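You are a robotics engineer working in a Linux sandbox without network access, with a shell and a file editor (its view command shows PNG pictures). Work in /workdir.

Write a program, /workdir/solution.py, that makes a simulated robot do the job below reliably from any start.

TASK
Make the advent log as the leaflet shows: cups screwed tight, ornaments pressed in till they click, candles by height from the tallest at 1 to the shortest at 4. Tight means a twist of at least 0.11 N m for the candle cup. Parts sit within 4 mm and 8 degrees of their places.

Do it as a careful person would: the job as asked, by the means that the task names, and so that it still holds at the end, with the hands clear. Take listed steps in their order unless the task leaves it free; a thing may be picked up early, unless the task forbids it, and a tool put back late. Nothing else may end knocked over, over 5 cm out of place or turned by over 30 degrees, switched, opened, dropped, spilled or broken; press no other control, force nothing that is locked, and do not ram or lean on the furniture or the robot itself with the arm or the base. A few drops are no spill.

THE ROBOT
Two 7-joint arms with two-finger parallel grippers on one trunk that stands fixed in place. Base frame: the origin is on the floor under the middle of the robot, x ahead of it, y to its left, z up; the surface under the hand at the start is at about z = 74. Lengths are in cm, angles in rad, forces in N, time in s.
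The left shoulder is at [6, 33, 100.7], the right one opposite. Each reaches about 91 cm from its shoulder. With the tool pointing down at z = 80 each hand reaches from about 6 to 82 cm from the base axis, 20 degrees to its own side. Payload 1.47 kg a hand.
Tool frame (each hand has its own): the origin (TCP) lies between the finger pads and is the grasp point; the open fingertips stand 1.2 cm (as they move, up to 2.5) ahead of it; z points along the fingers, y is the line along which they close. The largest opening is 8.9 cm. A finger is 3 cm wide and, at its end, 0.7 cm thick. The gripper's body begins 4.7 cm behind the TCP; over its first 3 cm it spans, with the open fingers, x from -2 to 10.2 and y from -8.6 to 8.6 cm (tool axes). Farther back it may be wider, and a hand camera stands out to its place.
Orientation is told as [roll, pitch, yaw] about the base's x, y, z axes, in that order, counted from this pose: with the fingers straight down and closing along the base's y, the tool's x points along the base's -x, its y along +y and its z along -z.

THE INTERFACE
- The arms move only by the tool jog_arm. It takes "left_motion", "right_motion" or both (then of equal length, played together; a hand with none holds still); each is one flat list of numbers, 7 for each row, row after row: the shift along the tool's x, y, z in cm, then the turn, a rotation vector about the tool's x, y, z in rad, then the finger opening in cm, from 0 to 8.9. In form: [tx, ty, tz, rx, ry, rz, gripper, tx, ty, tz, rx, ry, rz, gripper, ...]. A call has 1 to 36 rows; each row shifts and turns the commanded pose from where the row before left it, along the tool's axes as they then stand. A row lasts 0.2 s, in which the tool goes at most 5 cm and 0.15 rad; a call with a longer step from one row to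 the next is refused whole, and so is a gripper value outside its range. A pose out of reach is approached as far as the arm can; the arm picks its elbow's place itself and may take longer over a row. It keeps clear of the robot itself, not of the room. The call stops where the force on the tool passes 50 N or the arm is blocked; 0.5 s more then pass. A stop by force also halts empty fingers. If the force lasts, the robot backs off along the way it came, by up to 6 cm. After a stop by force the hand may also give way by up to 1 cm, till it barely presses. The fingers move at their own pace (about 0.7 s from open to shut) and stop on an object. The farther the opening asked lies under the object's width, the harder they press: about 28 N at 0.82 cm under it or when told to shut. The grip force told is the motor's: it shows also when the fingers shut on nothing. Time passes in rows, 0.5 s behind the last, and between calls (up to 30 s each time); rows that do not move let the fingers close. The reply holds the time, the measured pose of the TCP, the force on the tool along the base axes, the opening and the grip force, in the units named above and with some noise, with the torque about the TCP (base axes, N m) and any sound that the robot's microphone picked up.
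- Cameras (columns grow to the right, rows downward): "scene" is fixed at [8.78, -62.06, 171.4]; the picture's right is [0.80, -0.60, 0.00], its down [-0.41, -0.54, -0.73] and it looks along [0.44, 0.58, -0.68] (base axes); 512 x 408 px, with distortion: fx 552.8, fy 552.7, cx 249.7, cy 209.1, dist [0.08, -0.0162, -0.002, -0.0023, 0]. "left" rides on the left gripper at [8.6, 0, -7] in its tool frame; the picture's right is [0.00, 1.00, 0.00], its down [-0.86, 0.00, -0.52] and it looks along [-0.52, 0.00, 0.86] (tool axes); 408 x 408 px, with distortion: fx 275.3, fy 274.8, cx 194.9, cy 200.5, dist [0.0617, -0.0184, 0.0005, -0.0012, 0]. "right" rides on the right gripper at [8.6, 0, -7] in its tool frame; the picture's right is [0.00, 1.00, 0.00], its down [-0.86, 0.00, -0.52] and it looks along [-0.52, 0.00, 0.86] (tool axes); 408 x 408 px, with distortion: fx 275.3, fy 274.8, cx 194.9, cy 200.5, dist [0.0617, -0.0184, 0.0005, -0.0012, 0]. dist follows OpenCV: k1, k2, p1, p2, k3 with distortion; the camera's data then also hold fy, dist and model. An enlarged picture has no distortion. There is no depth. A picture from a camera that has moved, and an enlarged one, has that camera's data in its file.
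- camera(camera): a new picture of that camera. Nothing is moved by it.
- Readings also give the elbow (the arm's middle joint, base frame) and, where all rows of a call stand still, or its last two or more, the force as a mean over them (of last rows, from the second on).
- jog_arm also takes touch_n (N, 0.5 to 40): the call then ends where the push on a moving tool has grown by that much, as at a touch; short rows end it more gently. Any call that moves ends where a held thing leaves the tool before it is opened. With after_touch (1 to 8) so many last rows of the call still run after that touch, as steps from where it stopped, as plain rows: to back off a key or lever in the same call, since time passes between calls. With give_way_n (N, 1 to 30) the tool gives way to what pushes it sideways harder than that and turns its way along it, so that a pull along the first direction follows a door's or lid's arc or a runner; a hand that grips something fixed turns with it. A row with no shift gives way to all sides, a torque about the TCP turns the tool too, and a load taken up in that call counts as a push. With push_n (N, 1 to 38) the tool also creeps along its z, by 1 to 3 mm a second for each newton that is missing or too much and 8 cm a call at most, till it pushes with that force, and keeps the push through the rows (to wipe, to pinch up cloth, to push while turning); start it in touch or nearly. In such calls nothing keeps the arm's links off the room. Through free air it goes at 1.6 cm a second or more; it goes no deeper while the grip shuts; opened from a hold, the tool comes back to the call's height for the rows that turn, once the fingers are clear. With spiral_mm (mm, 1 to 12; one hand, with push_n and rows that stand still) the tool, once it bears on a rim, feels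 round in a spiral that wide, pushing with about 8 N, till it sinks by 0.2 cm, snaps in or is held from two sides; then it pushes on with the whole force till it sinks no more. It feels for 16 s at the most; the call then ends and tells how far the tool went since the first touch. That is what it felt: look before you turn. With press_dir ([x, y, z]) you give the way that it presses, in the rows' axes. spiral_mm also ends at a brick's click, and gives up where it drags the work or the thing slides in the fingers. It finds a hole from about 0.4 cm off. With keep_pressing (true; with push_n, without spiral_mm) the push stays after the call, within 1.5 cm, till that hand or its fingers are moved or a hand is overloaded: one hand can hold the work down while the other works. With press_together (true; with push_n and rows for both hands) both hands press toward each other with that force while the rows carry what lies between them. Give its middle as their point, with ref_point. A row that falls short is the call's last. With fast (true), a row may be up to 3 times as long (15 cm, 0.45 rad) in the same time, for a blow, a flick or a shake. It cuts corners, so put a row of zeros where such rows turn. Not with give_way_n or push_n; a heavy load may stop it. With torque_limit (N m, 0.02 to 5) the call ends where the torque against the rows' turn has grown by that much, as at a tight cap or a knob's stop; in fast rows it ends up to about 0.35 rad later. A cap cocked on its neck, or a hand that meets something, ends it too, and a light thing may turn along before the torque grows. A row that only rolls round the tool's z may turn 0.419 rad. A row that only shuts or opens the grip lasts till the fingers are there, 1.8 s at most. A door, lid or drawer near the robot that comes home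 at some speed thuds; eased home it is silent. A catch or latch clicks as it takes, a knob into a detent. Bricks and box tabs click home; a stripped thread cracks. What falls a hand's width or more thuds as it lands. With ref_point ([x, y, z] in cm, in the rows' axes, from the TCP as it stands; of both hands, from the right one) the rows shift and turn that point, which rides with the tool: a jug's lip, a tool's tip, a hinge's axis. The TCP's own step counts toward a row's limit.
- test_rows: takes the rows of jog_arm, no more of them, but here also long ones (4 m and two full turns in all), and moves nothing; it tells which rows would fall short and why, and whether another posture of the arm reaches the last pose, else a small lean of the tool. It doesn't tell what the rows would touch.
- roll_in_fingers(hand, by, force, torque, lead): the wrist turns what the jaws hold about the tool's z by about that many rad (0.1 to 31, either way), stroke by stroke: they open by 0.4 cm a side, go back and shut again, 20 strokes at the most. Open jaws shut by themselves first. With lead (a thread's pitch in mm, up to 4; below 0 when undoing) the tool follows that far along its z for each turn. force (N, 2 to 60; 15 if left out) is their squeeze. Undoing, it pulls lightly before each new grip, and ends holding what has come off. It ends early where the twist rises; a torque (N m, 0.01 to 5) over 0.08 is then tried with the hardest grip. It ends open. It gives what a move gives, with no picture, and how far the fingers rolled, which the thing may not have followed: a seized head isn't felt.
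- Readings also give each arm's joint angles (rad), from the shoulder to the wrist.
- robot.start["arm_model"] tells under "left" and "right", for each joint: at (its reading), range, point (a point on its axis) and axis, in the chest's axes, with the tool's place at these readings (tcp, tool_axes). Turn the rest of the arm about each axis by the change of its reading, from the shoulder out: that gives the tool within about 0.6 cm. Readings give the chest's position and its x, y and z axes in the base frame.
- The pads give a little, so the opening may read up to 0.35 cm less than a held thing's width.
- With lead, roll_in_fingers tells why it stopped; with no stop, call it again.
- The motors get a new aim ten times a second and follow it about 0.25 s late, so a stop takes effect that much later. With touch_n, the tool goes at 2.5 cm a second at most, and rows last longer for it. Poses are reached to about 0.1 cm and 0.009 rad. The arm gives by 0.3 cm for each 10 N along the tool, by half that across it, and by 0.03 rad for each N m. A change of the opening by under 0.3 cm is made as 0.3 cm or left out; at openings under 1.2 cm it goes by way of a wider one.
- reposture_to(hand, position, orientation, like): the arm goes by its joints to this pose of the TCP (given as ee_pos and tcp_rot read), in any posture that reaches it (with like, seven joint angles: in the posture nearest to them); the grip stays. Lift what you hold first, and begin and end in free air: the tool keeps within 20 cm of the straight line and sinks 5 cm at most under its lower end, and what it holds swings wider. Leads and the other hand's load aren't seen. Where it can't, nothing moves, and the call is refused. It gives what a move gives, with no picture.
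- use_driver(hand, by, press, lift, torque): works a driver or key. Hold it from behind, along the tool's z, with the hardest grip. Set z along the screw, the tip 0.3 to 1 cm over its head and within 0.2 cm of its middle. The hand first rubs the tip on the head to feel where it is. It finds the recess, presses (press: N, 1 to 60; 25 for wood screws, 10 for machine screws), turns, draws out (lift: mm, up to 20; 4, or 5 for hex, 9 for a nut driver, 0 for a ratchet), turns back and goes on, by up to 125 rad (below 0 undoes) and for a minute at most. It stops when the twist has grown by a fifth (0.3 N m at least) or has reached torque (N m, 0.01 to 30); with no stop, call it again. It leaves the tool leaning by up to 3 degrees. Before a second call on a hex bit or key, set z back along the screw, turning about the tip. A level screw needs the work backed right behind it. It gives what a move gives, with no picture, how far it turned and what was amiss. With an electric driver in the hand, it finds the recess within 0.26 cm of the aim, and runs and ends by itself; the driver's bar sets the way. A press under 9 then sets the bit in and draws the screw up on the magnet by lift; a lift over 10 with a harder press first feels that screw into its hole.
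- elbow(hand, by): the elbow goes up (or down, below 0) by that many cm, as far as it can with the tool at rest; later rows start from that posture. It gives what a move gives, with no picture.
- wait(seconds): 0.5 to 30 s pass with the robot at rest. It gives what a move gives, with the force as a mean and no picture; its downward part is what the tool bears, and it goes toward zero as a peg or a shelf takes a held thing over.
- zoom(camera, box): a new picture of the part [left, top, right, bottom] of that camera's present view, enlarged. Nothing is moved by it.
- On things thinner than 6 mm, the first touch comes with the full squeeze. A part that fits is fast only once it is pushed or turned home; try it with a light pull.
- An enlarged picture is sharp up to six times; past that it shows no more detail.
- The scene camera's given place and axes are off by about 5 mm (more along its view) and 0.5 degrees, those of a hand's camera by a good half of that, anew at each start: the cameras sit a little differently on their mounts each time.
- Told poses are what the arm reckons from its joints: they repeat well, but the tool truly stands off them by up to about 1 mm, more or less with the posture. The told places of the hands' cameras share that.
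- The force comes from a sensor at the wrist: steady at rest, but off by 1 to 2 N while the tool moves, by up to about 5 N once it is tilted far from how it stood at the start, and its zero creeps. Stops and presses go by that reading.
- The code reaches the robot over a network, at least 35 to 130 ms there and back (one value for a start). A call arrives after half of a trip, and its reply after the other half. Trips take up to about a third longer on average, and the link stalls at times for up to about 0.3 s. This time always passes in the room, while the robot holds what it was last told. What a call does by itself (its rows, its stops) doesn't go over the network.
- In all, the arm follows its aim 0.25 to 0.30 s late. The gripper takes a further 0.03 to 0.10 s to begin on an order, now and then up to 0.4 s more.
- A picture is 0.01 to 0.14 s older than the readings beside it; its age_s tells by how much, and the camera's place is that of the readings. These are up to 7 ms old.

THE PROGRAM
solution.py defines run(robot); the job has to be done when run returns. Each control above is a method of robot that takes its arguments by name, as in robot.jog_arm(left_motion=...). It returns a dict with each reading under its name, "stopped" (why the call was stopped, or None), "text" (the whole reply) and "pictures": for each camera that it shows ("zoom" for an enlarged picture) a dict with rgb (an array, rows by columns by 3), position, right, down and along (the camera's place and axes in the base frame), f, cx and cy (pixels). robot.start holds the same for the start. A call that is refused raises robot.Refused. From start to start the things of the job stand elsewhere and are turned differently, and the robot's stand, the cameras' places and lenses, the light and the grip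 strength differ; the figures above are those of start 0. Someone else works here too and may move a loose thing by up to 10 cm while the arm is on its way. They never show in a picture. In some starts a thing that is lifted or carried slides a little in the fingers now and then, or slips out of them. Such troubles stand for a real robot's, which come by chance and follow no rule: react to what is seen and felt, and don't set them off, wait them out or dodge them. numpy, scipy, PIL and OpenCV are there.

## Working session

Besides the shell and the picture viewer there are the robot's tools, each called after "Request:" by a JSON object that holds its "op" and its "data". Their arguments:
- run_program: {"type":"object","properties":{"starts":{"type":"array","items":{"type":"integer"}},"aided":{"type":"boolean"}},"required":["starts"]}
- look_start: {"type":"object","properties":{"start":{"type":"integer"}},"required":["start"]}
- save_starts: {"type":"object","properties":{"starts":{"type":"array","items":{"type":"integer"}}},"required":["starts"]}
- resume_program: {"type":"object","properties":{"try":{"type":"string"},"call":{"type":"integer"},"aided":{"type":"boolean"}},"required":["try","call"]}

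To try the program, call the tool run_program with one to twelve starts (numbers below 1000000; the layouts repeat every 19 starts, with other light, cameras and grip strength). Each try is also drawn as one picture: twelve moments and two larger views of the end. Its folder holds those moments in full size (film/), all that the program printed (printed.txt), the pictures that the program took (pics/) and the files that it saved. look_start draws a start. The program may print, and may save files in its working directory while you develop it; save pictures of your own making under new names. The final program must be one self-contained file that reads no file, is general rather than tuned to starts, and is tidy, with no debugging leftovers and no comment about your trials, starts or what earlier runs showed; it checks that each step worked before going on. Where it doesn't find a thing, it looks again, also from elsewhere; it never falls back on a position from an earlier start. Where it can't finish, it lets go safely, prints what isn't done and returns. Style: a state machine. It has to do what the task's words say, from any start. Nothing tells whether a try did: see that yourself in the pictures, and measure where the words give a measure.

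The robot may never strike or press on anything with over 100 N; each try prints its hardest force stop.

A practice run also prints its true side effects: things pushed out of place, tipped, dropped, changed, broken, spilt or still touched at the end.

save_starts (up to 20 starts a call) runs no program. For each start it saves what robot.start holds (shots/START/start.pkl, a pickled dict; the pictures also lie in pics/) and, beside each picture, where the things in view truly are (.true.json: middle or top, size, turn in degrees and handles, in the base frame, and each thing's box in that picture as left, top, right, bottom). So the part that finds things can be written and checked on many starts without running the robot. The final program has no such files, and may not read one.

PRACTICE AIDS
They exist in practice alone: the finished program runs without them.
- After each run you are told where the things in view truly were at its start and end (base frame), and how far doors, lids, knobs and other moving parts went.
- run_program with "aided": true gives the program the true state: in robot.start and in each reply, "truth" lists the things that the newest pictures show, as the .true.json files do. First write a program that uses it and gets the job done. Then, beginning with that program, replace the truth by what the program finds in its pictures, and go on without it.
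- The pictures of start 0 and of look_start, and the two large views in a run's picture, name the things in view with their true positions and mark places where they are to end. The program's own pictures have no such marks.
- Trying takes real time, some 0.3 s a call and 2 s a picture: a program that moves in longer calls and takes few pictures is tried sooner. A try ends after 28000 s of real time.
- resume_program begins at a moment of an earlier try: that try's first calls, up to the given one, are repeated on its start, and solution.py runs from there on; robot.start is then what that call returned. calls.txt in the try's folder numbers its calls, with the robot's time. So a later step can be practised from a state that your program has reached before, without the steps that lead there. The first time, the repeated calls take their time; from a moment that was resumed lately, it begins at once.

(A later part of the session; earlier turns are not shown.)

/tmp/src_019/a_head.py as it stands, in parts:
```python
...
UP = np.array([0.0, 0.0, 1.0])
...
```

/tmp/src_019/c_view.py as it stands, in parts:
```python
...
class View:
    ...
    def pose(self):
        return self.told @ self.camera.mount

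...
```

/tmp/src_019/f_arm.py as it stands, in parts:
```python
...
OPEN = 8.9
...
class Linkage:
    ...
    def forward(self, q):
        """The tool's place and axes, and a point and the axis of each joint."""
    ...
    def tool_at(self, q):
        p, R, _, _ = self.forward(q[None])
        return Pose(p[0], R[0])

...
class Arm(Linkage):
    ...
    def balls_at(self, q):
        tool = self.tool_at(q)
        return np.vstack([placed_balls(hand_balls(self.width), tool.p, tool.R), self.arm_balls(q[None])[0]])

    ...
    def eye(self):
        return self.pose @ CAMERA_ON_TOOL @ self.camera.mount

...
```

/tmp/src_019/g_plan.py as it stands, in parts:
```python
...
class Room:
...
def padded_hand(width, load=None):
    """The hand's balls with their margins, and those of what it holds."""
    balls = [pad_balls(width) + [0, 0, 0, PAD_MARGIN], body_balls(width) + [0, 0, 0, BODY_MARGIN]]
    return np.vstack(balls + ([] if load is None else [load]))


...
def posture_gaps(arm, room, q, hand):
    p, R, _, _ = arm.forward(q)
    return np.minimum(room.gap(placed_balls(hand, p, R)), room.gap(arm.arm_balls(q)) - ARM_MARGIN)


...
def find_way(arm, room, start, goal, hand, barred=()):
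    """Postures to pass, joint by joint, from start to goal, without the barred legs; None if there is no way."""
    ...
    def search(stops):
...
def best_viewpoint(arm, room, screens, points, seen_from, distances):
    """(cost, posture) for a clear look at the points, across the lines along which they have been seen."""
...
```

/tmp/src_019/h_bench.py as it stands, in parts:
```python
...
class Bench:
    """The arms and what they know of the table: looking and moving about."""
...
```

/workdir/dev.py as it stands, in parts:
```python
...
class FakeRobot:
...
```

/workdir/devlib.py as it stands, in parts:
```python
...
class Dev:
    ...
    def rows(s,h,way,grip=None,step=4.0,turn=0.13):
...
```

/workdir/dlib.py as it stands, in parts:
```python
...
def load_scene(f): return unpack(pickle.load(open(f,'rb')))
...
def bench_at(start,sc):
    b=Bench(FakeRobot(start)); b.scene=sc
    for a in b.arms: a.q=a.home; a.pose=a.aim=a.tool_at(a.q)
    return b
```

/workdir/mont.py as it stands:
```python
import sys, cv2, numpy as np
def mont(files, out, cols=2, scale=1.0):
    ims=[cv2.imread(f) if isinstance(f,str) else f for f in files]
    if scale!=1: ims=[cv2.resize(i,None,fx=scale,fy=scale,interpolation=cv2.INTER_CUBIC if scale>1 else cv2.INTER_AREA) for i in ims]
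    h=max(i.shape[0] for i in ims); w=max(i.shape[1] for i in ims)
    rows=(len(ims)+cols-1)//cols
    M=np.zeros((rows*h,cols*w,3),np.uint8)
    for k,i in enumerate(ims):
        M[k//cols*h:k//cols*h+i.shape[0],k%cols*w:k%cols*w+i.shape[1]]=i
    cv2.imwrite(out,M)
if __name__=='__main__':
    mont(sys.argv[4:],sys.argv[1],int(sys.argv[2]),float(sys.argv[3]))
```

```bash
cd /workdir; ls runs/020_start227/ | grep scene | tr '\n' ' '; cat t26.py; cat > t40.py <<'E'
from dlib import *
np.set_printoptions(precision=2,suppress=True,linewidth=200)
sc=load_scene(sorted(glob.glob('runs/020_start227/scene_04*.pkl'))[-1]); b=bench_at(227%19,sc); L,R=b.arms
R.q=np.array([0.84,0.4,0.01,2.24,-0.79,1.29,2.71]); R.pose=R.aim=R.tool_at(R.q); R.width=2.92
L.q=np.array([0.53,0.67,0.01,1.38,0.58,1.3,1.11]); L.pose=L.aim=L.tool_at(L.q); L.width=4.04
print(R.pose.p,L.pose.p)
pt=R.pose(UP*1.3); pts=[pt-UP*2.7,pt-UP*1.5,pt]
room=b.room(L); print('gap now',posture_gaps(L,room,L.q[None],padded_hand(4.04)),posture_gaps(L,room,L.q[None],padded_hand(OPEN)))
L.width=OPEN
c,q=best_viewpoint(L,room,room,pts,[R.eye.p,L.eye.p],(30,38)); print(c,q,L.tool_at(q).p,posture_gaps(L,room,q[None],padded_hand(OPEN)))
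print(find_way(L,room,L.q,q,padded_hand(OPEN))); print(find_way(L,room,L.q,L.home,padded_hand(OPEN))); print(find_way(L,room,L.home,q,padded_hand(OPEN)))
E
python3 t40.py; R=runs/020_start227; python3 mont.py /tmp/o.png 4 1 $R/d047*.jpg runs/019_start219/d038*.jpg runs/020_start225/$(ls runs/020_start225 | grep -m1 "$(grep NONE runs/020_start225/dbg.txt | head -1 | sed 's/.*confirm d\([0-9]*\).*/\1/' | xargs printf 'd%03d')_"); grep -B3 -A3 '!!' runs/020_start222/dbg.txt runs/020_start225/dbg.txt -h| cut -c1-220
```

```text
scene_0049.pkl scene_0066.pkl scene_0113.pkl scene_0196.pkl scene_0241.pkl scene_0314.pkl scene_0353.pkl scene_0457.pkl scene_0544.pkl scene_0558.pkl scene_0640.pkl scene_0655.pkl scene_0695.pkl scene_0731.pkl scene_0819.pkl scene_0861.pkl scene_0877.pkl scene_0910.pkl scene_0957.pkl scene_0999.pkl scene_1028.pkl scene_1126.pkl scene_1143.pkl scene_1197.pkl scene_1212.pkl scene_1282.pkl scene_1297.pkl scene_1327.pkl scene_1427.pkl scene_1441.pkl from dlib import *
sc=load_scene(sorted(glob.glob('runs/017_start18/scene_*'))[-1]); b=bench_at(18,sc)
a=b.arms[0]; T=tool_pose([43.08,-6.14,81.7],np.radians([-1,82,-135]))
q,ok=a.inverse(T.p[None],T.R[None],np.array([1.15,0.9,-0.01,1.59,-1.2,1.69,2.53])); q=q[0]; print(q,ok,a.limits.T)
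room=b.room(a); hand=padded_hand(0)
print('gap',posture_gaps(a,room,q[None],hand), room.gap(a.arm_balls(q[None])), Room(room.solids).gap(a.arm_balls(q[None])), Room([]).gap(a.arm_balls(q[None])))
for h in (3,6,10,15,22):
    r=raised(a,q,h); print(h,r, len(r) and (posture_gaps(a,room,r,hand),posture_gaps(a,Room(room.solids),r,hand)))
t=time.time(); print(find_way(a,room,q,a.home,hand),time.time()-t)
print(find_way(a,Room(room.solids),q,a.home,hand))
[ 39.27 -18.31  79.55] [51.61 -8.14 88.98]
gap now [3.] [3.]
9.195140879845468 [ 1.39 -0.27  0.    2.59 -0.86  0.59 -1.61] [19.28 -7.64 92.42] [2.25]
None
[[-0.12 -0.96  0.    2.65  0.21  1.09  2.61]]
None
      #576 815 jog r  [80.64, -29.16, 81.89] [  0. -34.  45.] F [0.3, 2.1, 0.5] Tz -0.09 w 8.88   
      #578 820 rep r  [76.15, -14.56, 84.85] [  0. -34. -45.] F [-2.5, -2.7, -0.8] Tz 0.32 w 8.88 ('q', array([ 0.38,  0.88,  0.02,  1.2 , -0.71,  0.94, -1.57]))  
      #581 824 rep r  [78.93, -35.81, 84.83] [ -0. -34.  60.] F [0.5, 2.7, 0.3] Tz -0.06 w 8.88 ('q', array([-0.17,  0.92, -0.01,  1.12,  0.69,  1.  ,  1.56]))  
  !! choose Trouble('the star is not where it was')
RECOVER t=824 cpu=49
SURVEY t=824 cpu=49
      #583 827 rep r  [36.0, -32.88, 105.38] [  0. -24.  20.] F [-0.6, 0.5, 0.5] Tz -0.03 w 8.88 ('q', array([-0.16, -0.96,  0.02,  2.65,  0.24,  1.1 ,  2.58]))  
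--
      #60 82 jog r  [36.04, -32.9, 105.4] [ -0. -24.  20.] F [-0.4, 0.0, -0.5] Tz 0.0 w 4.44   
      #61 86 rep r  [66.97, -34.76, 85.95] [   0.    0. -133.] F [0.0, 0.1, -0.2] Tz -0.01 w 4.44 ('q', array([-0.06,  0.57,  0.04,  1.57, -0.03,  1.  , -0.83]))  
  confirm d3 cup NONE [4.36 8.8 ]
  !! approach Trouble('the cup is not where it was')
RECOVER t=86 cpu=17
SURVEY t=86 cpu=17
      #63 91 rep r  [35.98, -32.9, 105.35] [ -0. -24.  20.] F [-0.2, -0.1, -0.2] Tz 0.0 w 4.44 ('q', array([-0.16, -0.97,  0.02,  2.65,  0.24,  1.09,  2.58]))  
--
  REFUSED reposture_to right [ 1.38  0.26  0.    2.05 -0.84  0.74 -1.41] it found no way there; nothing moved
      #353 509 rep r  [34.59, -1.59, 139.18] [ -0. -34. 105.] F [-0.8, -0.9, -0.7] Tz -0.1 w 8.88 ('q', array([ 0.46,  0.12, -0.  ,  0.74,  0.67,  2.04,  2.15]))  
  REFUSED reposture_to right [ 1.38  0.26  0.    2.05 -0.84  0.74 -1.41] it found no way there; nothing moved
  !! align Trouble('no free way for the right arm')
RECOVER t=509 cpu=46
      #354 511 jog l {'touch_n': 12} [40.99, 25.75, 81.78] [ 0. 63. 60.] F [0.1, 0.2, -1.4] Tz -0.04 w 2.93   
  REFUSED reposture_to left [ 0.63  0.25  0.    1.98 -0.56  0.97 -0.65] it found no way there; nothing moved
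```

View /tmp/o.png

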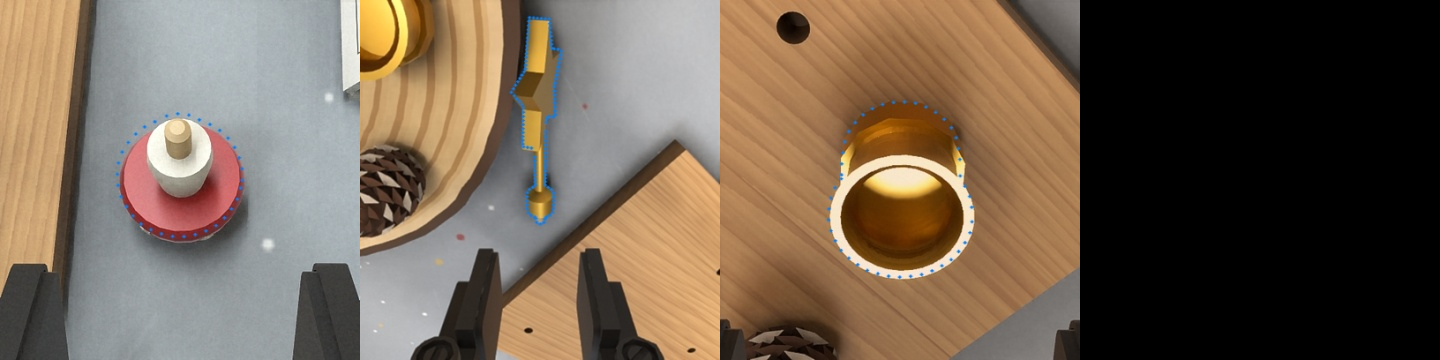

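```bash
cd /workdir; cat > t41.py <<'E'
from dlib import *
import re
np.set_printoptions(precision=2,suppress=True,linewidth=200)
b=Bench(FakeRobot(0)); A=dict(zip('lr',b.arms)); rows=[]
for d in sorted(glob.glob('runs/019_start*')+glob.glob('runs/020_start*')):
    q={h:a.home for h,a in A.items()}; seen=set()
    for l in open(d+'/dbg.txt'):
        m=re.search(r"rep (\w) .*array\(\[(.*?)\]\)",l); r=re.search(r"REFUSED reposture_to (\w)\w+ \[(.*?)\]",l)
        if not (m or r): continue
        h=(m or r)[1]; g=np.array([float(x) for x in (m or r)[2].replace(',',' ').split()]); a=A[h]; o='r' if h=='l' else 'l'
        if not (r and (h,tuple(g)) in seen): rows.append((d[-3:],h,bool(r),q[h],g,q[o]))
        if r: seen.add((h,tuple(g)))
        else: q[h]=g
out=[]
for s,h,ref,q0,g,qo in rows:
    a=A[h]; o=A['r' if h=='l' else 'l']; B=a.balls_at(g); O=o.balls_at(qo); hb=B[:-10]; ab=B[-10:]
    oth=(cdist(B[:,:3],O[:,:3])-B[:,3:]-O[:,3]).min()
    mid=B[abs(B[:,1])<22]; fx=(mid[:,0]-mid[:,3]).min() if len(mid) else 99
    out.append((ref,oth,fx,s,h,g,a.tool_at(g).p,q0))
for x in out:
    if x[0]: print('REF',x[3],x[4],'other %.1f front %.1f'%x[1:3],x[5],x[6],'from',x[7])
ok=[x for x in out if not x[0]]; print(len(ok))
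for x in sorted(ok,key=lambda x:x[2])[:8]: print('ok ',x[3],x[4],'other %.1f front %.1f'%x[1:3],x[5],x[6])
print(np.sort([x[1] for x in ok])[:20])
E
python3 t41.py; grep -h -o "confirm d.*" runs/019_start*/dbg.txt runs/020_start*/dbg.txt | python3 -c "
import sys,re
S=[]
for l in sys.stdin:
    a,b=map(float,re.findall(r'\[([^\]]*)\]',l)[-1].split()); S.append((round(a/max(b,1e-6),2),round(a,1),l.split()[2],'NONE' in l))
print(len(S),sorted(S)[:40])"
```

```text
REF 212 r other 48.7 front 52.3 [-0.02  0.57  0.    1.73  0.97  1.32 -2.3 ] [ 59.06 -15.9   87.24] from [-0.16  0.02 -0.06  2.58  0.85  1.06  0.59]
REF 212 r other 48.8 front 52.0 [-0.01  0.63  0.    1.73  0.98  1.29 -2.34] [ 58.73 -15.59  83.93] from [-0.1  -0.23  0.    2.61  0.84  1.16  0.83]
REF 213 r other 3.5 front 4.3 [ 1.1   0.84  0.    1.4  -1.3   1.7   2.28] [53.34  5.94 93.15] from [ 0.31  0.33 -0.04  2.19 -1.11  0.92 -0.53]
REF 213 r other 8.3 front 4.7 [ 1.1   0.99  0.    1.35 -1.3   1.68  2.36] [53.25  5.95 85.89] from [ 0.31  0.12 -0.02  2.17 -0.98  1.06 -0.76]
REF 213 r other 9.8 front 4.9 [ 1.1   1.05  0.    1.31 -1.29  1.67  2.4 ] [53.2   6.12 83.31] from [ 0.32 -0.05  0.02  1.84 -0.82  1.41 -1.15]
REF 214 r other 4.7 front 7.3 [ 1.09  0.78  0.    1.5  -1.21  1.78  2.34] [51.02  1.27 93.03] from [ 0.24  0.24 -0.01  2.13  0.21  1.22  0.32]
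REF 214 r other 7.6 front 4.4 [ 1.09  0.86  0.    1.48 -1.2   1.76  2.4 ] [50.88  1.31 88.95] from [0.25 0.05 0.01 2.17 0.21 1.36 0.37]
REF 216 l other 11.4 front -2.6 [ 1.48  0.7   0.    1.82 -1.32  1.16  2.45] [ 29.9  -20.05  79.9 ] from [-0.16 -0.96  0.02  2.65  0.24  1.1   2.57]
REF 216 l other 4.9 front -3.1 [ 1.48  0.48  0.    1.87 -1.25  1.21  2.28] [ 30.26 -19.77  90.03] from [-0.16 -0.96  0.02  2.65  0.24  1.1   2.57]
REF 216 l other 9.1 front -2.8 [ 1.48  0.63  0.    1.84 -1.3   1.17  2.41] [ 29.97 -20.15  83.  ] from [-0.2  -0.87  0.03  2.32  0.24  1.34  2.6 ]
REF 216 l other 6.6 front -1.8 [ 1.4   0.4   0.    1.86 -1.21  1.25  2.18] [ 34.65 -17.34  94.59] from [ 1.35 -0.23  0.12  2.09 -1.1   1.37  1.8 ]
REF 216 l other 21.7 front 1.7 [ 1.05  0.17  0.    2.4  -1.35  1.28  2.54] [43.57  9.59 89.47] from [ 1.27  0.52  0.03  1.87 -0.99  0.84 -1.09]
REF 216 l other 18.7 front 5.8 [ 1.07 -0.05  0.    2.38 -1.28  1.34  2.31] [43.47  9.02 98.67] from [ 1.27  0.52  0.03  1.87 -0.99  0.84 -1.09]
REF 216 l other 23.1 front 2.8 [ 1.05  0.25  0.    2.39 -1.38  1.26  2.61] [43.54  9.34 86.61] from [ 1.21  0.36  0.03  1.78 -0.84  0.96 -1.38]
REF 216 l other 38.0 front 99.0 [-0.12 -0.96  0.    2.65  0.21  1.09  2.61] [ 36.06  32.77 105.45] from [ 1.21  0.36  0.03  1.78 -0.84  0.96 -1.38]
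REF 216 l other 21.3 front -0.8 [ 1.25  0.17  0.    2.4  -1.35  1.28  2.54] [38.18  2.59 89.47] from [ 1.21  0.36  0.03  1.78 -0.84  0.96 -1.38]
REF 216 l other 21.7 front 1.7 [ 1.05  0.17  0.    2.4  -1.35  1.28  2.31] [43.57  9.59 89.47] from [ 1.21  0.36  0.03  1.78 -0.84  0.96 -1.38]
REF 216 l other 7.8 front 0.8 [ 1.21  0.31  0.    1.93 -1.18  1.47  2.25] [43.49 -4.02 98.51] from [ 1.21  0.36  0.03  1.78 -0.84  0.96 -1.38]
REF 216 l other 24.4 front 3.3 [ 1.05  0.34  0.    2.37 -1.4   1.24  2.68] [43.37  9.2  83.42] from [ 1.11 -0.09  0.02  2.21 -0.83  0.9  -1.48]
REF 216 l other 19.9 front 7.5 [ 1.06  0.06  0.    2.4  -1.32  1.3   2.43] [43.53  9.12 93.72] from [ 1.11 -0.09  0.02  2.21 -0.83  0.9  -1.48]
REF 216 l other 18.8 front 7.0 [ 1.08 -0.17  0.    2.32 -1.24  1.41  2.13] [ 43.5    9.28 105.66] from [ 1.11 -0.09  0.02  2.21 -0.83  0.9  -1.48]
REF 216 l other 11.1 front -2.4 [ 1.47  0.69  0.    1.82 -1.31  1.15  2.45] [ 30.24 -20.03  80.21] from [-0.16 -0.96  0.03  2.65  0.24  1.09  2.58]
REF 216 l other 4.6 front -3.1 [ 1.48  0.48  0.    1.86 -1.24  1.21  2.27] [ 30.22 -19.98  90.25] from [-0.16 -0.96  0.03  2.65  0.24  1.09  2.58]
REF 216 l other 9.3 front -2.5 [ 1.47  0.63  0.    1.84 -1.29  1.17  2.4 ] [ 30.43 -19.77  82.88] from [-0.19 -0.87  0.02  2.32  0.23  1.33  2.61]
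REF 216 l other 6.3 front -1.8 [ 1.4   0.4   0.    1.85 -1.2   1.25  2.18] [ 34.61 -17.53  94.82] from [ 1.34 -0.23  0.12  2.09 -1.09  1.38  1.8 ]
REF 216 r other 16.0 front -0.0 [ 1.32  0.43  0.    2.04 -0.94  1.58  2.57] [34.67 -1.62 88.31] from [ 0.42 -0.49  0.01  3.06 -1.84  0.24 -0.99]
REF 216 r other 6.1 front 2.9 [ 1.24  0.97  0.    1.29 -1.01  1.66  2.36] [43.8  11.21 83.36] from [ 0.86 -0.13 -0.05  2.69 -1.45  0.46 -1.05]
REF 216 r other 11.7 front -1.7 [ 1.34  0.24  0.    2.   -0.94  1.72  2.4 ] [34.63 -1.31 98.55] from [ 1.42 -0.25  0.16  2.33 -0.72  1.14 -1.27]
REF 216 r other 8.8 front -0.1 [ 1.39  0.8   0.    1.43 -0.91  1.77  2.41] [34.74 11.41 88.47] from [ 1.15 -0.27  0.18  2.25 -0.7   1.06 -1.53]
REF 216 r other 10.0 front 3.8 [ 1.14  0.5   0.    1.92 -1.08  1.51  2.48] [43.97 -1.44 88.97] from [ 1.15 -0.27  0.18  2.25 -0.7   1.06 -1.53]
REF 218 r other 7.6 front 8.0 [ 1.02  0.7   0.    1.66 -1.41  1.36  2.33] [55.75  5.47 89.41] from [ 0.39  0.82  0.04  1.16 -0.12  1.2  -1.12]
REF 218 r other 9.4 front 8.6 [ 1.02  0.76  0.    1.64 -1.43  1.35  2.38] [55.89  5.8  86.73] from [ 0.39  0.79  0.05  0.92 -0.12  1.47 -1.15]
REF 218 r other 4.3 front 6.2 [ 1.02  0.54  0.    1.66 -1.38  1.38  2.18] [55.99  5.63 98.61] from [ 0.39  0.79  0.05  0.92 -0.12  1.47 -1.15]
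REF 218 r other 38.7 front 31.4 [0.37 0.82 0.   1.25 0.94 0.8  1.6 ] [72.45  3.53 90.01] from [-0.26  0.15  0.09  2.44  1.12  1.16 -2.54]
REF 218 r other 38.2 front 32.1 [0.37 0.86 0.   1.26 0.98 0.77 1.55] [72.5   3.24 87.  ] from [-0.27 -0.09  0.07  2.41  1.03  1.32 -2.3 ]
REF 222 r other 19.4 front 9.1 [ 0.83  0.53  0.    1.94 -2.16  1.2   2.6 ] [62.63  3.97 95.8 ] from [ 0.35 -0.06  0.09  2.53 -0.04  0.67 -1.89]
REF 222 r other 15.9 front 14.5 [ 0.8   0.25  0.    1.89 -2.04  1.01  2.29] [ 62.74   3.82 111.75] from [ 0.35 -0.06  0.09  2.53 -0.04  0.67 -1.89]
REF 222 r other 20.9 front 10.1 [ 0.83  0.6   0.    1.93 -2.18  1.23  2.65] [62.71  3.82 92.53] from [ 0.34 -0.3   0.09  2.28 -0.    1.15 -1.93]
REF 222 r other 17.3 front 7.1 [ 0.81  0.35  0.    1.94 -2.11  1.09  2.44] [ 62.74   3.73 104.84] from [ 0.34 -0.3   0.09  2.28 -0.    1.15 -1.93]
REF 222 r other 21.3 front 10.9 [ 0.84  0.67  0.    1.91 -2.19  1.26  2.69] [62.48  4.17 89.59] from [ 0.34 -0.28  0.08  1.84 -0.01  1.58 -1.94]
REF 222 r other 18.1 front 7.8 [ 0.82  0.44  0.    1.95 -2.14  1.15  2.53] [62.68  3.76 99.97] from [ 0.34 -0.28  0.08  1.84 -0.01  1.58 -1.94]
REF 224 r other 41.9 front 48.5 [ 0.09  0.36  0.    2.19  1.85  1.08 -2.56] [ 59.37 -10.63  89.75] from [0.29 0.43 0.01 1.89 0.06 1.43 0.09]
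REF 224 r other 39.6 front 48.3 [ 0.1   0.15  0.    2.2   1.74  1.03 -2.34] [ 59.13 -10.59  98.9 ] from [0.29 0.43 0.01 1.89 0.06 1.43 0.09]
REF 224 r other 42.6 front 48.3 [ 0.09  0.43  0.    2.18  1.87  1.1  -2.62] [ 59.04 -10.42  86.84] from [0.29 0.21 0.02 2.   0.07 1.54 0.1 ]
REF 224 r other 19.5 front 6.6 [ 0.79  0.3   0.    2.1  -1.87  0.96  2.41] [58.82 -1.24 95.26] from [ 0.55  0.02  0.13  2.42 -0.35  0.92 -0.66]
REF 224 r other 17.7 front 12.8 [ 0.78  0.14  0.    2.07 -1.74  0.91  2.18] [ 58.84  -1.3  104.17] from [ 0.55  0.02  0.13  2.42 -0.35  0.92 -0.66]
REF 225 l other 53.7 front 44.7 [-0.25  0.48  0.    2.09  0.7   1.53 -2.74] [41.09 25.78 82.35] from [ 0.62  0.31  0.    2.02 -0.61  0.89 -0.59]
REF 225 r other 6.9 front -2.1 [ 1.38  0.26  0.    2.05 -0.84  0.74 -1.41] [24.58 19.86 89.16] from [0.66 0.28 0.01 2.02 0.82 0.76 1.4 ]
REF 225 r other 3.4 front 2.0 [ 1.41  0.12  0.    1.96 -0.69  0.92 -1.61] [24.27 19.83 98.89] from [0.66 0.28 0.01 2.02 0.82 0.76 1.4 ]
REF 225 l other 15.6 front 17.2 [ 0.63  0.25  0.    1.98 -0.56  0.97 -0.65] [52.88  9.38 89.81] from [-0.24  0.55  0.    2.08  0.7   1.48 -2.77]
REF 225 l other 15.7 front 20.0 [ 0.62  0.37  0.    2.03 -0.64  0.83 -0.55] [52.56  9.36 82.61] from [-0.27  0.27  0.01  2.08  0.69  1.7  -2.61]
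REF 225 r other 11.5 front 6.4 [ 0.97  0.49  0.    1.93 -1.19  1.42  2.42] [50.83 -5.8  89.36] from [ 0.28 -0.13  0.07  2.77 -1.54  0.56 -0.81]
REF 225 r other 9.1 front 2.5 [ 0.99  0.23  0.    1.85 -1.15  1.57  2.12] [ 50.73  -5.89 105.6 ] from [ 0.28 -0.13  0.07  2.77 -1.54  0.56 -0.81]
REF 225 r other 12.7 front 7.2 [ 0.97  0.55  0.    1.92 -1.2   1.4   2.47] [50.79 -5.62 86.62] from [ 0.21 -0.15  0.01  2.69 -1.49  0.5  -1.01]
REF 225 r other 9.0 front 3.9 [ 0.98  0.32  0.    1.91 -1.16  1.5   2.26] [50.8  -5.85 98.71] from [ 0.21 -0.15  0.01  2.69 -1.49  0.5  -1.01]
REF 225 r other 14.0 front 8.0 [ 0.97  0.62  0.    1.9  -1.21  1.38  2.52] [50.77 -5.41 83.62] from [ 0.32 -0.48 -0.03  2.66 -0.96  0.68 -1.59]
REF 225 r other 10.3 front 5.2 [ 0.98  0.41  0.    1.93 -1.17  1.45  2.35] [50.58 -5.53 93.31] from [ 0.32 -0.48 -0.03  2.66 -0.96  0.68 -1.59]
REF 225 l other 16.6 front 6.2 [ 0.9   0.41  0.    2.01 -2.03  1.05  2.5 ] [57.72 -6.74 95.89] from [ 0.93  0.83  0.07  1.05 -0.21  1.23 -1.7 ]
REF 225 l other 13.9 front 11.3 [ 0.88  0.15  0.    1.92 -1.83  0.91  2.12] [ 57.66  -7.   112.52] from [ 0.93  0.83  0.07  1.05 -0.21  1.23 -1.7 ]
REF 227 r other 6.0 front 5.3 [ 1.08  1.15  0.    1.03 -1.19  1.64  2.24] [55.28  9.68 83.62] from [ 0.46  0.14  0.02  1.93 -0.16  1.61 -0.27]
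3710
ok  225 r other 10.7 front -7.2 [ 1.69 -0.76  0.07  2.52 -0.54  1.21 -1.77] [ 10.82  -0.76 107.03]
ok  212 r other 13.9 front -5.1 [ 1.52 -0.97  0.05  2.65  0.27  1.11  2.56] [  1.47  -3.51 105.47]
ok  212 r other 13.5 front -4.8 [ 1.51 -0.97  0.05  2.65  0.27  1.1   2.56] [  1.81  -3.26 105.62]
ok  216 r other 13.0 front -3.4 [ 1.42 -0.25  0.16  2.33 -0.72  1.14 -1.27] [18.58  6.53 99.83]
ok  216 r other 7.7 front -2.6 [ 1.4   0.31  0.05  1.86 -0.86  1.8   2.43] [30.09  2.89 98.92]
ok  216 l other 16.4 front -2.6 [ 1.4   0.27  0.04  2.34 -1.39  1.12  2.54] [29.93 -7.12 84.88]
ok  216 l other 16.8 front -2.6 [ 1.4   0.27  0.04  2.35 -1.4   1.12  2.55] [29.93 -6.85 84.67]
ok  212 r other 5.0 front -2.5 [ 1.53  0.01  0.01  2.26 -0.79  0.85 -1.33] [17.07 14.12 92.4 ]
[1.1  1.61 1.8  1.87 1.96 2.02 2.24 2.24 2.31 2.31 2.32 2.34 2.34 2.36 2.36 2.36 2.46 2.47 2.49 2.5 ]
919 [(-0.38, -2.0, 'toadstool', True), (0.46, 2.2, 'toadstool', True), (0.5, 4.4, 'cup', True), (0.5, 4.4, 'star', True), (0.5, 12.7, 'cone', True), (0.51, 11.2, 'cone', True), (0.56, 12.7, 'cone', False), (0.56, 14.7, 'cone', False), (0.56, 15.1, 'cone', False), (0.57, 14.9, 'cone', False), (0.57, 15.3, 'cone', False), (0.58, 14.2, 'cone', False), (0.59, 12.7, 'cone', False), (0.6, 14.8, 'cone', False), (0.6, 15.4, 'cone', False), (0.6, 15.9, 'cone', False), (0.6, 16.0, 'cone', False), (0.61, 14.0, 'cone', False), (0.61, 14.9, 'cone', False), (0.62, 13.7, 'cone', False), (0.62, 14.0, 'cone', False), (0.63, 14.2, 'cone', False), (0.63, 14.6, 'cone', False), (0.63, 14.7, 'cone', False), (0.63, 16.2, 'cone', False), (0.63, 16.8, 'cone', False), (0.63, 17.2, 'cone', False), (0.65, 5.7, 'cup', False), (0.65, 17.2, 'cone', False), (0.65, 17.9, 'cone', False), (0.66, 14.4, 'cone', False), (0.66, 14.5, 'cone', False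), (0.66, 15.9, 'cone', False), (0.66, 17.7, 'cone', False), (0.68, 16.8, 'cone', False), (0.69, 3.6, 'toadstool', False), (0.7, 16.2, 'cone', False), (0.71, 10.3, 'cup', False), (0.71, 15.4, 'cone', False), (0.71, 16.4, 'cone', False)]
```

```bash
cd /workdir; cat >> t41.py <<'E'
print('-----')
def feat(h,g):
    a=A[h]; o=A['r' if h=='l' else 'l']; B=a.balls_at(g)[:-1]; m=B[:,0]-B[:,3]<22
    low=(B[m,2]-B[m,3]).min() if m.any() else 99
    col=lambda s:(np.linalg.norm(np.c_[B[:,:2]-s[:2],np.maximum(B[:,2]-s[2],0)],axis=1)-B[:,3]).min()
    return np.array([low,col(a.shoulder),col(o.shoulder),g[0],g[4],g[6]])
F=np.array([feat(r[1],r[4]) for r in rows]); ref=np.array([r[2] for r in rows]); dq=np.array([r[4]-r[3] for r in rows])
for name,x,bins in (('J1',F[:,3],[-2,0,.5,.7,.8,.9,1,1.1,1.2,1.4,2]),('low',F[:,0],[60,74,77,80,84,88,92,100,200]),('other col',F[:,2],[0,5,10,15,20,30,100]),('dJ7',abs(dq[:,6]),[0,1,1.5,2,2.5,3,3.5,4,7]),('|J7|',abs(F[:,5]),[0,1,2,2.2,2.4,2.6,3.2]),('|J5|',abs(F[:,4]),[0,.5,.8,1,1.2,1.5,3])):
    print(name,' '.join('%g:%d/%d'%(lo,(ref&(x>=lo)&(x<hi)).sum(),((x>=lo)&(x<hi)).sum()) for lo,hi in zip(bins,bins[1:])))
sw=[]
for r in rows:
    p=A[r[1]].forward(np.linspace(r[3],r[4],30))[0]; sw.append((np.linalg.norm(p-np.linspace(p[0],p[-1],30),axis=1).max(),p[[0,-1],2].min()-p[:,2].min()))
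sw=np.array(sw)
for name,x,bins in (('swing',sw[:,0],[0,3,6,9,12,15,17,40]),('sink',sw[:,1],[-1,.1,1,2,3,4,9]),('dJ5+dJ7',abs(dq[:,4])+abs(dq[:,6]),[0,1,2,3,4,5,6,9])):
    print(name,' '.join('%g:%d/%d'%(lo,(ref&(x>=lo)&(x<hi)).sum(),((x>=lo)&(x<hi)).sum()) for lo,hi in zip(bins,bins[1:])))
m=(F[:,4]*F[:,5]<-1.6); print('J5*J7<-1.6',(ref&m).sum(),m.sum(),'else',(ref&~m).sum())
for r,f,s in zip(rows,F,sw):
    if f[4]*f[5]<-1.6 and not r[2]: print(r[0],r[1],r[4],'from',r[3],s)
E
python3 t41.py | sed -n '/-----/,$p' | head -50
```

```text
-----
J1 -2:4/1419 0:5/1540 0.5:2/457 0.7:2/125 0.8:7/68 0.9:7/38 1:13/50 1.1:4/25 1.2:7/30 1.4:9/18
low 60:0/0 74:0/0 77:2/3 80:2/8 84:2/13 88:7/17 92:11/107 100:36/3622
other col 0:0/0 5:9/10 10:2/8 15:4/16 20:21/69 30:24/3667
dJ7 0:8/2113 1:0/743 1.5:0/134 2:6/155 2.5:8/178 3:11/84 3.5:16/78 4:11/285
|J7| 0:2/660 1:4/1073 2:7/156 2.2:18/184 2.4:21/1357 2.6:8/340
|J5| 0:1/2986 0.5:4/506 0.8:8/128 1:8/47 1.2:26/60 1.5:13/43
swing 0:16/2280 3:15/471 6:12/489 9:7/388 12:4/112 15:6/29 17:0/1
sink -1:46/3628 0.1:8/80 1:3/32 2:2/22 3:1/7 4:0/1
dJ5+dJ7 0:2/1886 1:6/976 2:1/369 3:19/151 4:23/135 5:2/244 6:7/9
J5*J7<-1.6 53 181 else 7
209 l [ 0.11  0.2  -0.04  2.51 -1.74  0.81  2.62] from [-0.32  0.16  0.05  2.23 -0.11  0.65 -2.55] [3.85 0.02]
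209 l [-0.02  0.03 -0.07  2.44 -1.64  0.7   2.29] from [ 0.11  0.2  -0.04  2.51 -1.74  0.81  2.62] [0.33 0.  ]
210 r [ 1.28  0.72 -0.    1.72 -1.18  1.16  2.35] from [-0.16 -0.96  0.02  2.65  0.24  1.09  2.58] [13.4  0. ]
210 r [-0.2  -0.03 -0.16  2.58  0.96  1.26 -2.57] from [ 0.62  0.43  0.04  1.89 -0.23  1.37 -0.28] [3.86 0.16]
210 r [-0.33  0.17 -0.01  2.57  1.03  1.17 -2.72] from [-0.2  -0.03 -0.16  2.58  0.96  1.26 -2.57] [0.2 0. ]
210 r [-0.24  0.08  0.09  2.63  1.17  1.1  -2.65] from [-0.33  0.17 -0.01  2.57  1.03  1.17 -2.72] [0.2 0. ]
210 r [ 1.    0.85 -0.02  1.39 -1.34  1.64  2.26] from [0.32 0.08 0.04 2.13 0.21 1.26 0.46] [8.81 2.48]
210 r [ 1.01  1.06 -0.03  1.3  -1.32  1.61  2.38] from [ 1.    0.85 -0.02  1.39 -1.34  1.64  2.26] [0.22 0.  ]
210 r [ 1.08  1.02  0.01  1.26 -1.24  1.67  2.33] from [ 1.01  1.06 -0.03  1.3  -1.32  1.61  2.38] [0.09 0.  ]
211 r [-0.04 -0.02 -0.1   2.68  1.19  1.09 -2.6 ] from [ 0.62  0.59  0.03  1.63 -0.09  1.51 -0.1 ] [2.61 0.21]
211 r [-0.04  0.1  -0.1   2.66  1.25  1.07 -2.7 ] from [-0.04 -0.02 -0.1   2.68  1.19  1.09 -2.6 ] [0.05 0.  ]
212 l [ 0.82  0.33  0.04  2.24 -0.78  1.35  2.67] from [-0.2   0.3   0.01  2.05  0.74  0.95  1.05] [9.22 2.91]
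212 l [ 0.82  0.4   0.04  2.23 -0.8   1.29  2.72] from [ 0.82  0.33  0.04  2.24 -0.78  1.35  2.67] [0.03 0.  ]
212 r [ 1.02  0.14  0.03  2.27 -0.8   1.43  2.52] from [0.14 0.21 0.   2.22 0.52 1.14 0.61] [6.64 0.81]
212 r [ 1.01  0.39  0.02  2.27 -0.87  1.25  2.7 ] from [ 1.02  0.14  0.03  2.27 -0.8   1.43  2.52] [0.39 0.  ]
212 r [-0.55  0.09  0.01  2.21  1.02  1.37 -2.31] from [-0.31  0.94  0.    1.03  0.12  1.75  0.2 ] [1.78 0.  ]
212 r [-0.54  0.31  0.02  2.23  1.09  1.25 -2.52] from [-0.55  0.09  0.01  2.21  1.02  1.37 -2.31] [0.33 0.  ]
212 r [-0.76  0.62  0.01  1.89  0.91  1.37 -2.56] from [-0.54  0.31  0.02  2.23  1.09  1.25 -2.52] [0.79 0.  ]
212 r [-0.79  0.09  0.    2.24  0.87  1.51 -2.44] from [-0.76  0.62  0.01  1.89  0.91  1.37 -2.56] [1.07 0.  ]
212 r [-0.08  0.41  0.05  1.66  0.91  1.47 -2.1 ] from [-0.1  -0.23  0.    2.61  0.84  1.16  0.83] [1.54 0.  ]
212 r [-0.02  0.63  0.01  1.73  0.98  1.29 -2.34] from [-0.08  0.41  0.05  1.66  0.91  1.47 -2.1 ] [0.57 0.  ]
212 r [-0.13  0.6  -0.    1.65  0.93  1.44 -2.36] from [-0.02  0.63  0.01  1.73  0.98  1.29 -2.34] [0.17 0.  ]
213 r [ 0.08  0.03 -0.07  2.61  1.26  1.03 -2.54] from [ 0.76  0.69  0.02  1.46 -0.16  1.56 -0.23] [3.39 0.48]
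213 r [ 0.09  0.13 -0.07  2.6   1.33  1.01 -2.64] from [ 0.08  0.03 -0.07  2.61  1.26  1.03 -2.54] [0.04 0.  ]
213 r [-0.38  0.29  0.02  2.39  1.15  1.25 -2.67] from [0.2  0.71 0.02 1.44 0.11 1.57 0.18] [1.92 0.36]
213 r [-0.38  0.39  0.02  2.36  1.17  1.23 -2.73] from [-0.38  0.29  0.02  2.39  1.15  1.25 -2.67] [0.04 0.  ]
213 r [ 1.13  1.06 -0.05  1.31 -1.25  1.65  2.38] from [ 0.33 -0.01  0.04  1.53 -0.81  1.61 -1.32] [7.12 0.  ]
213 r [ 1.    0.63 -0.05  1.68 -1.38  1.58  2.33] from [ 1.13  1.06 -0.05  1.31 -1.25  1.65  2.38] [0.82 0.  ]
214 r [ 0.03 -0.04 -0.13  2.66  1.14  1.06 -2.54] from [ 0.72  0.55  0.03  1.7  -0.18  1.46 -0.23] [2.99 0.34]
214 r [ 0.03  0.07 -0.12  2.64  1.21  1.03 -2.63] from [ 0.03 -0.04 -0.13  2.66  1.14  1.06 -2.54] [0.05 0.  ]
214 r [ 1.09  0.93  0.    1.45 -1.2   1.75  2.44] from [ 0.24 -0.05  0.01  1.99  0.2   1.63  0.42] [8.09 0.  ]
214 r [ 1.09  0.99 -0.    1.42 -1.2   1.73  2.47] from [ 1.09  0.93  0.    1.45 -1.2   1.75  2.44] [0.02 0.  ]
214 r [ 1.06  0.4   0.02  1.93 -1.16  1.7   2.38] from [ 1.09  0.99 -0.    1.42 -1.2   1.73  2.47] [1.2 0. ]
215 r [ 0.93  0.83 -0.02  1.44 -1.34  1.41  2.26] from [ 0.   -0.2   0.03  2.38  0.65  1.08  1.18] [10.83  2.37]
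215 r [ 0.93  0.96 -0.03  1.4  -1.35  1.39  2.33] from [ 0.93  0.83 -0.02  1.44 -1.34  1.41  2.26] [0.09 0.  ]
215 r [-0.03  0.35  0.02  2.02  1.58  1.03 -2.3 ] from [ 0.37  0.28  0.02  2.05 -0.13  1.14 -0.29] [8.09 0.32]
215 r [-0.01  0.57 -0.01  1.99  1.7   1.05 -2.51] from [-0.03  0.35  0.02  2.02  1.58  1.03 -2.3 ] [0.23 0.  ]
215 r [-0.07  0.41 -0.07  2.1   1.56  1.09 -2.47] from [-0.01  0.57 -0.01  1.99  1.7   1.05 -2.51] [0.16 0.  ]
216 l [ 1.4   0.27  0.04  2.35 -1.4   1.12  2.55] from [-0.23 -0.79  0.04  2.1   0.24  1.48  2.61] [13.27  0.  ]
```

```bash
cd /workdir
diff -r src src_019_backup && echo same
```

```text
same
```

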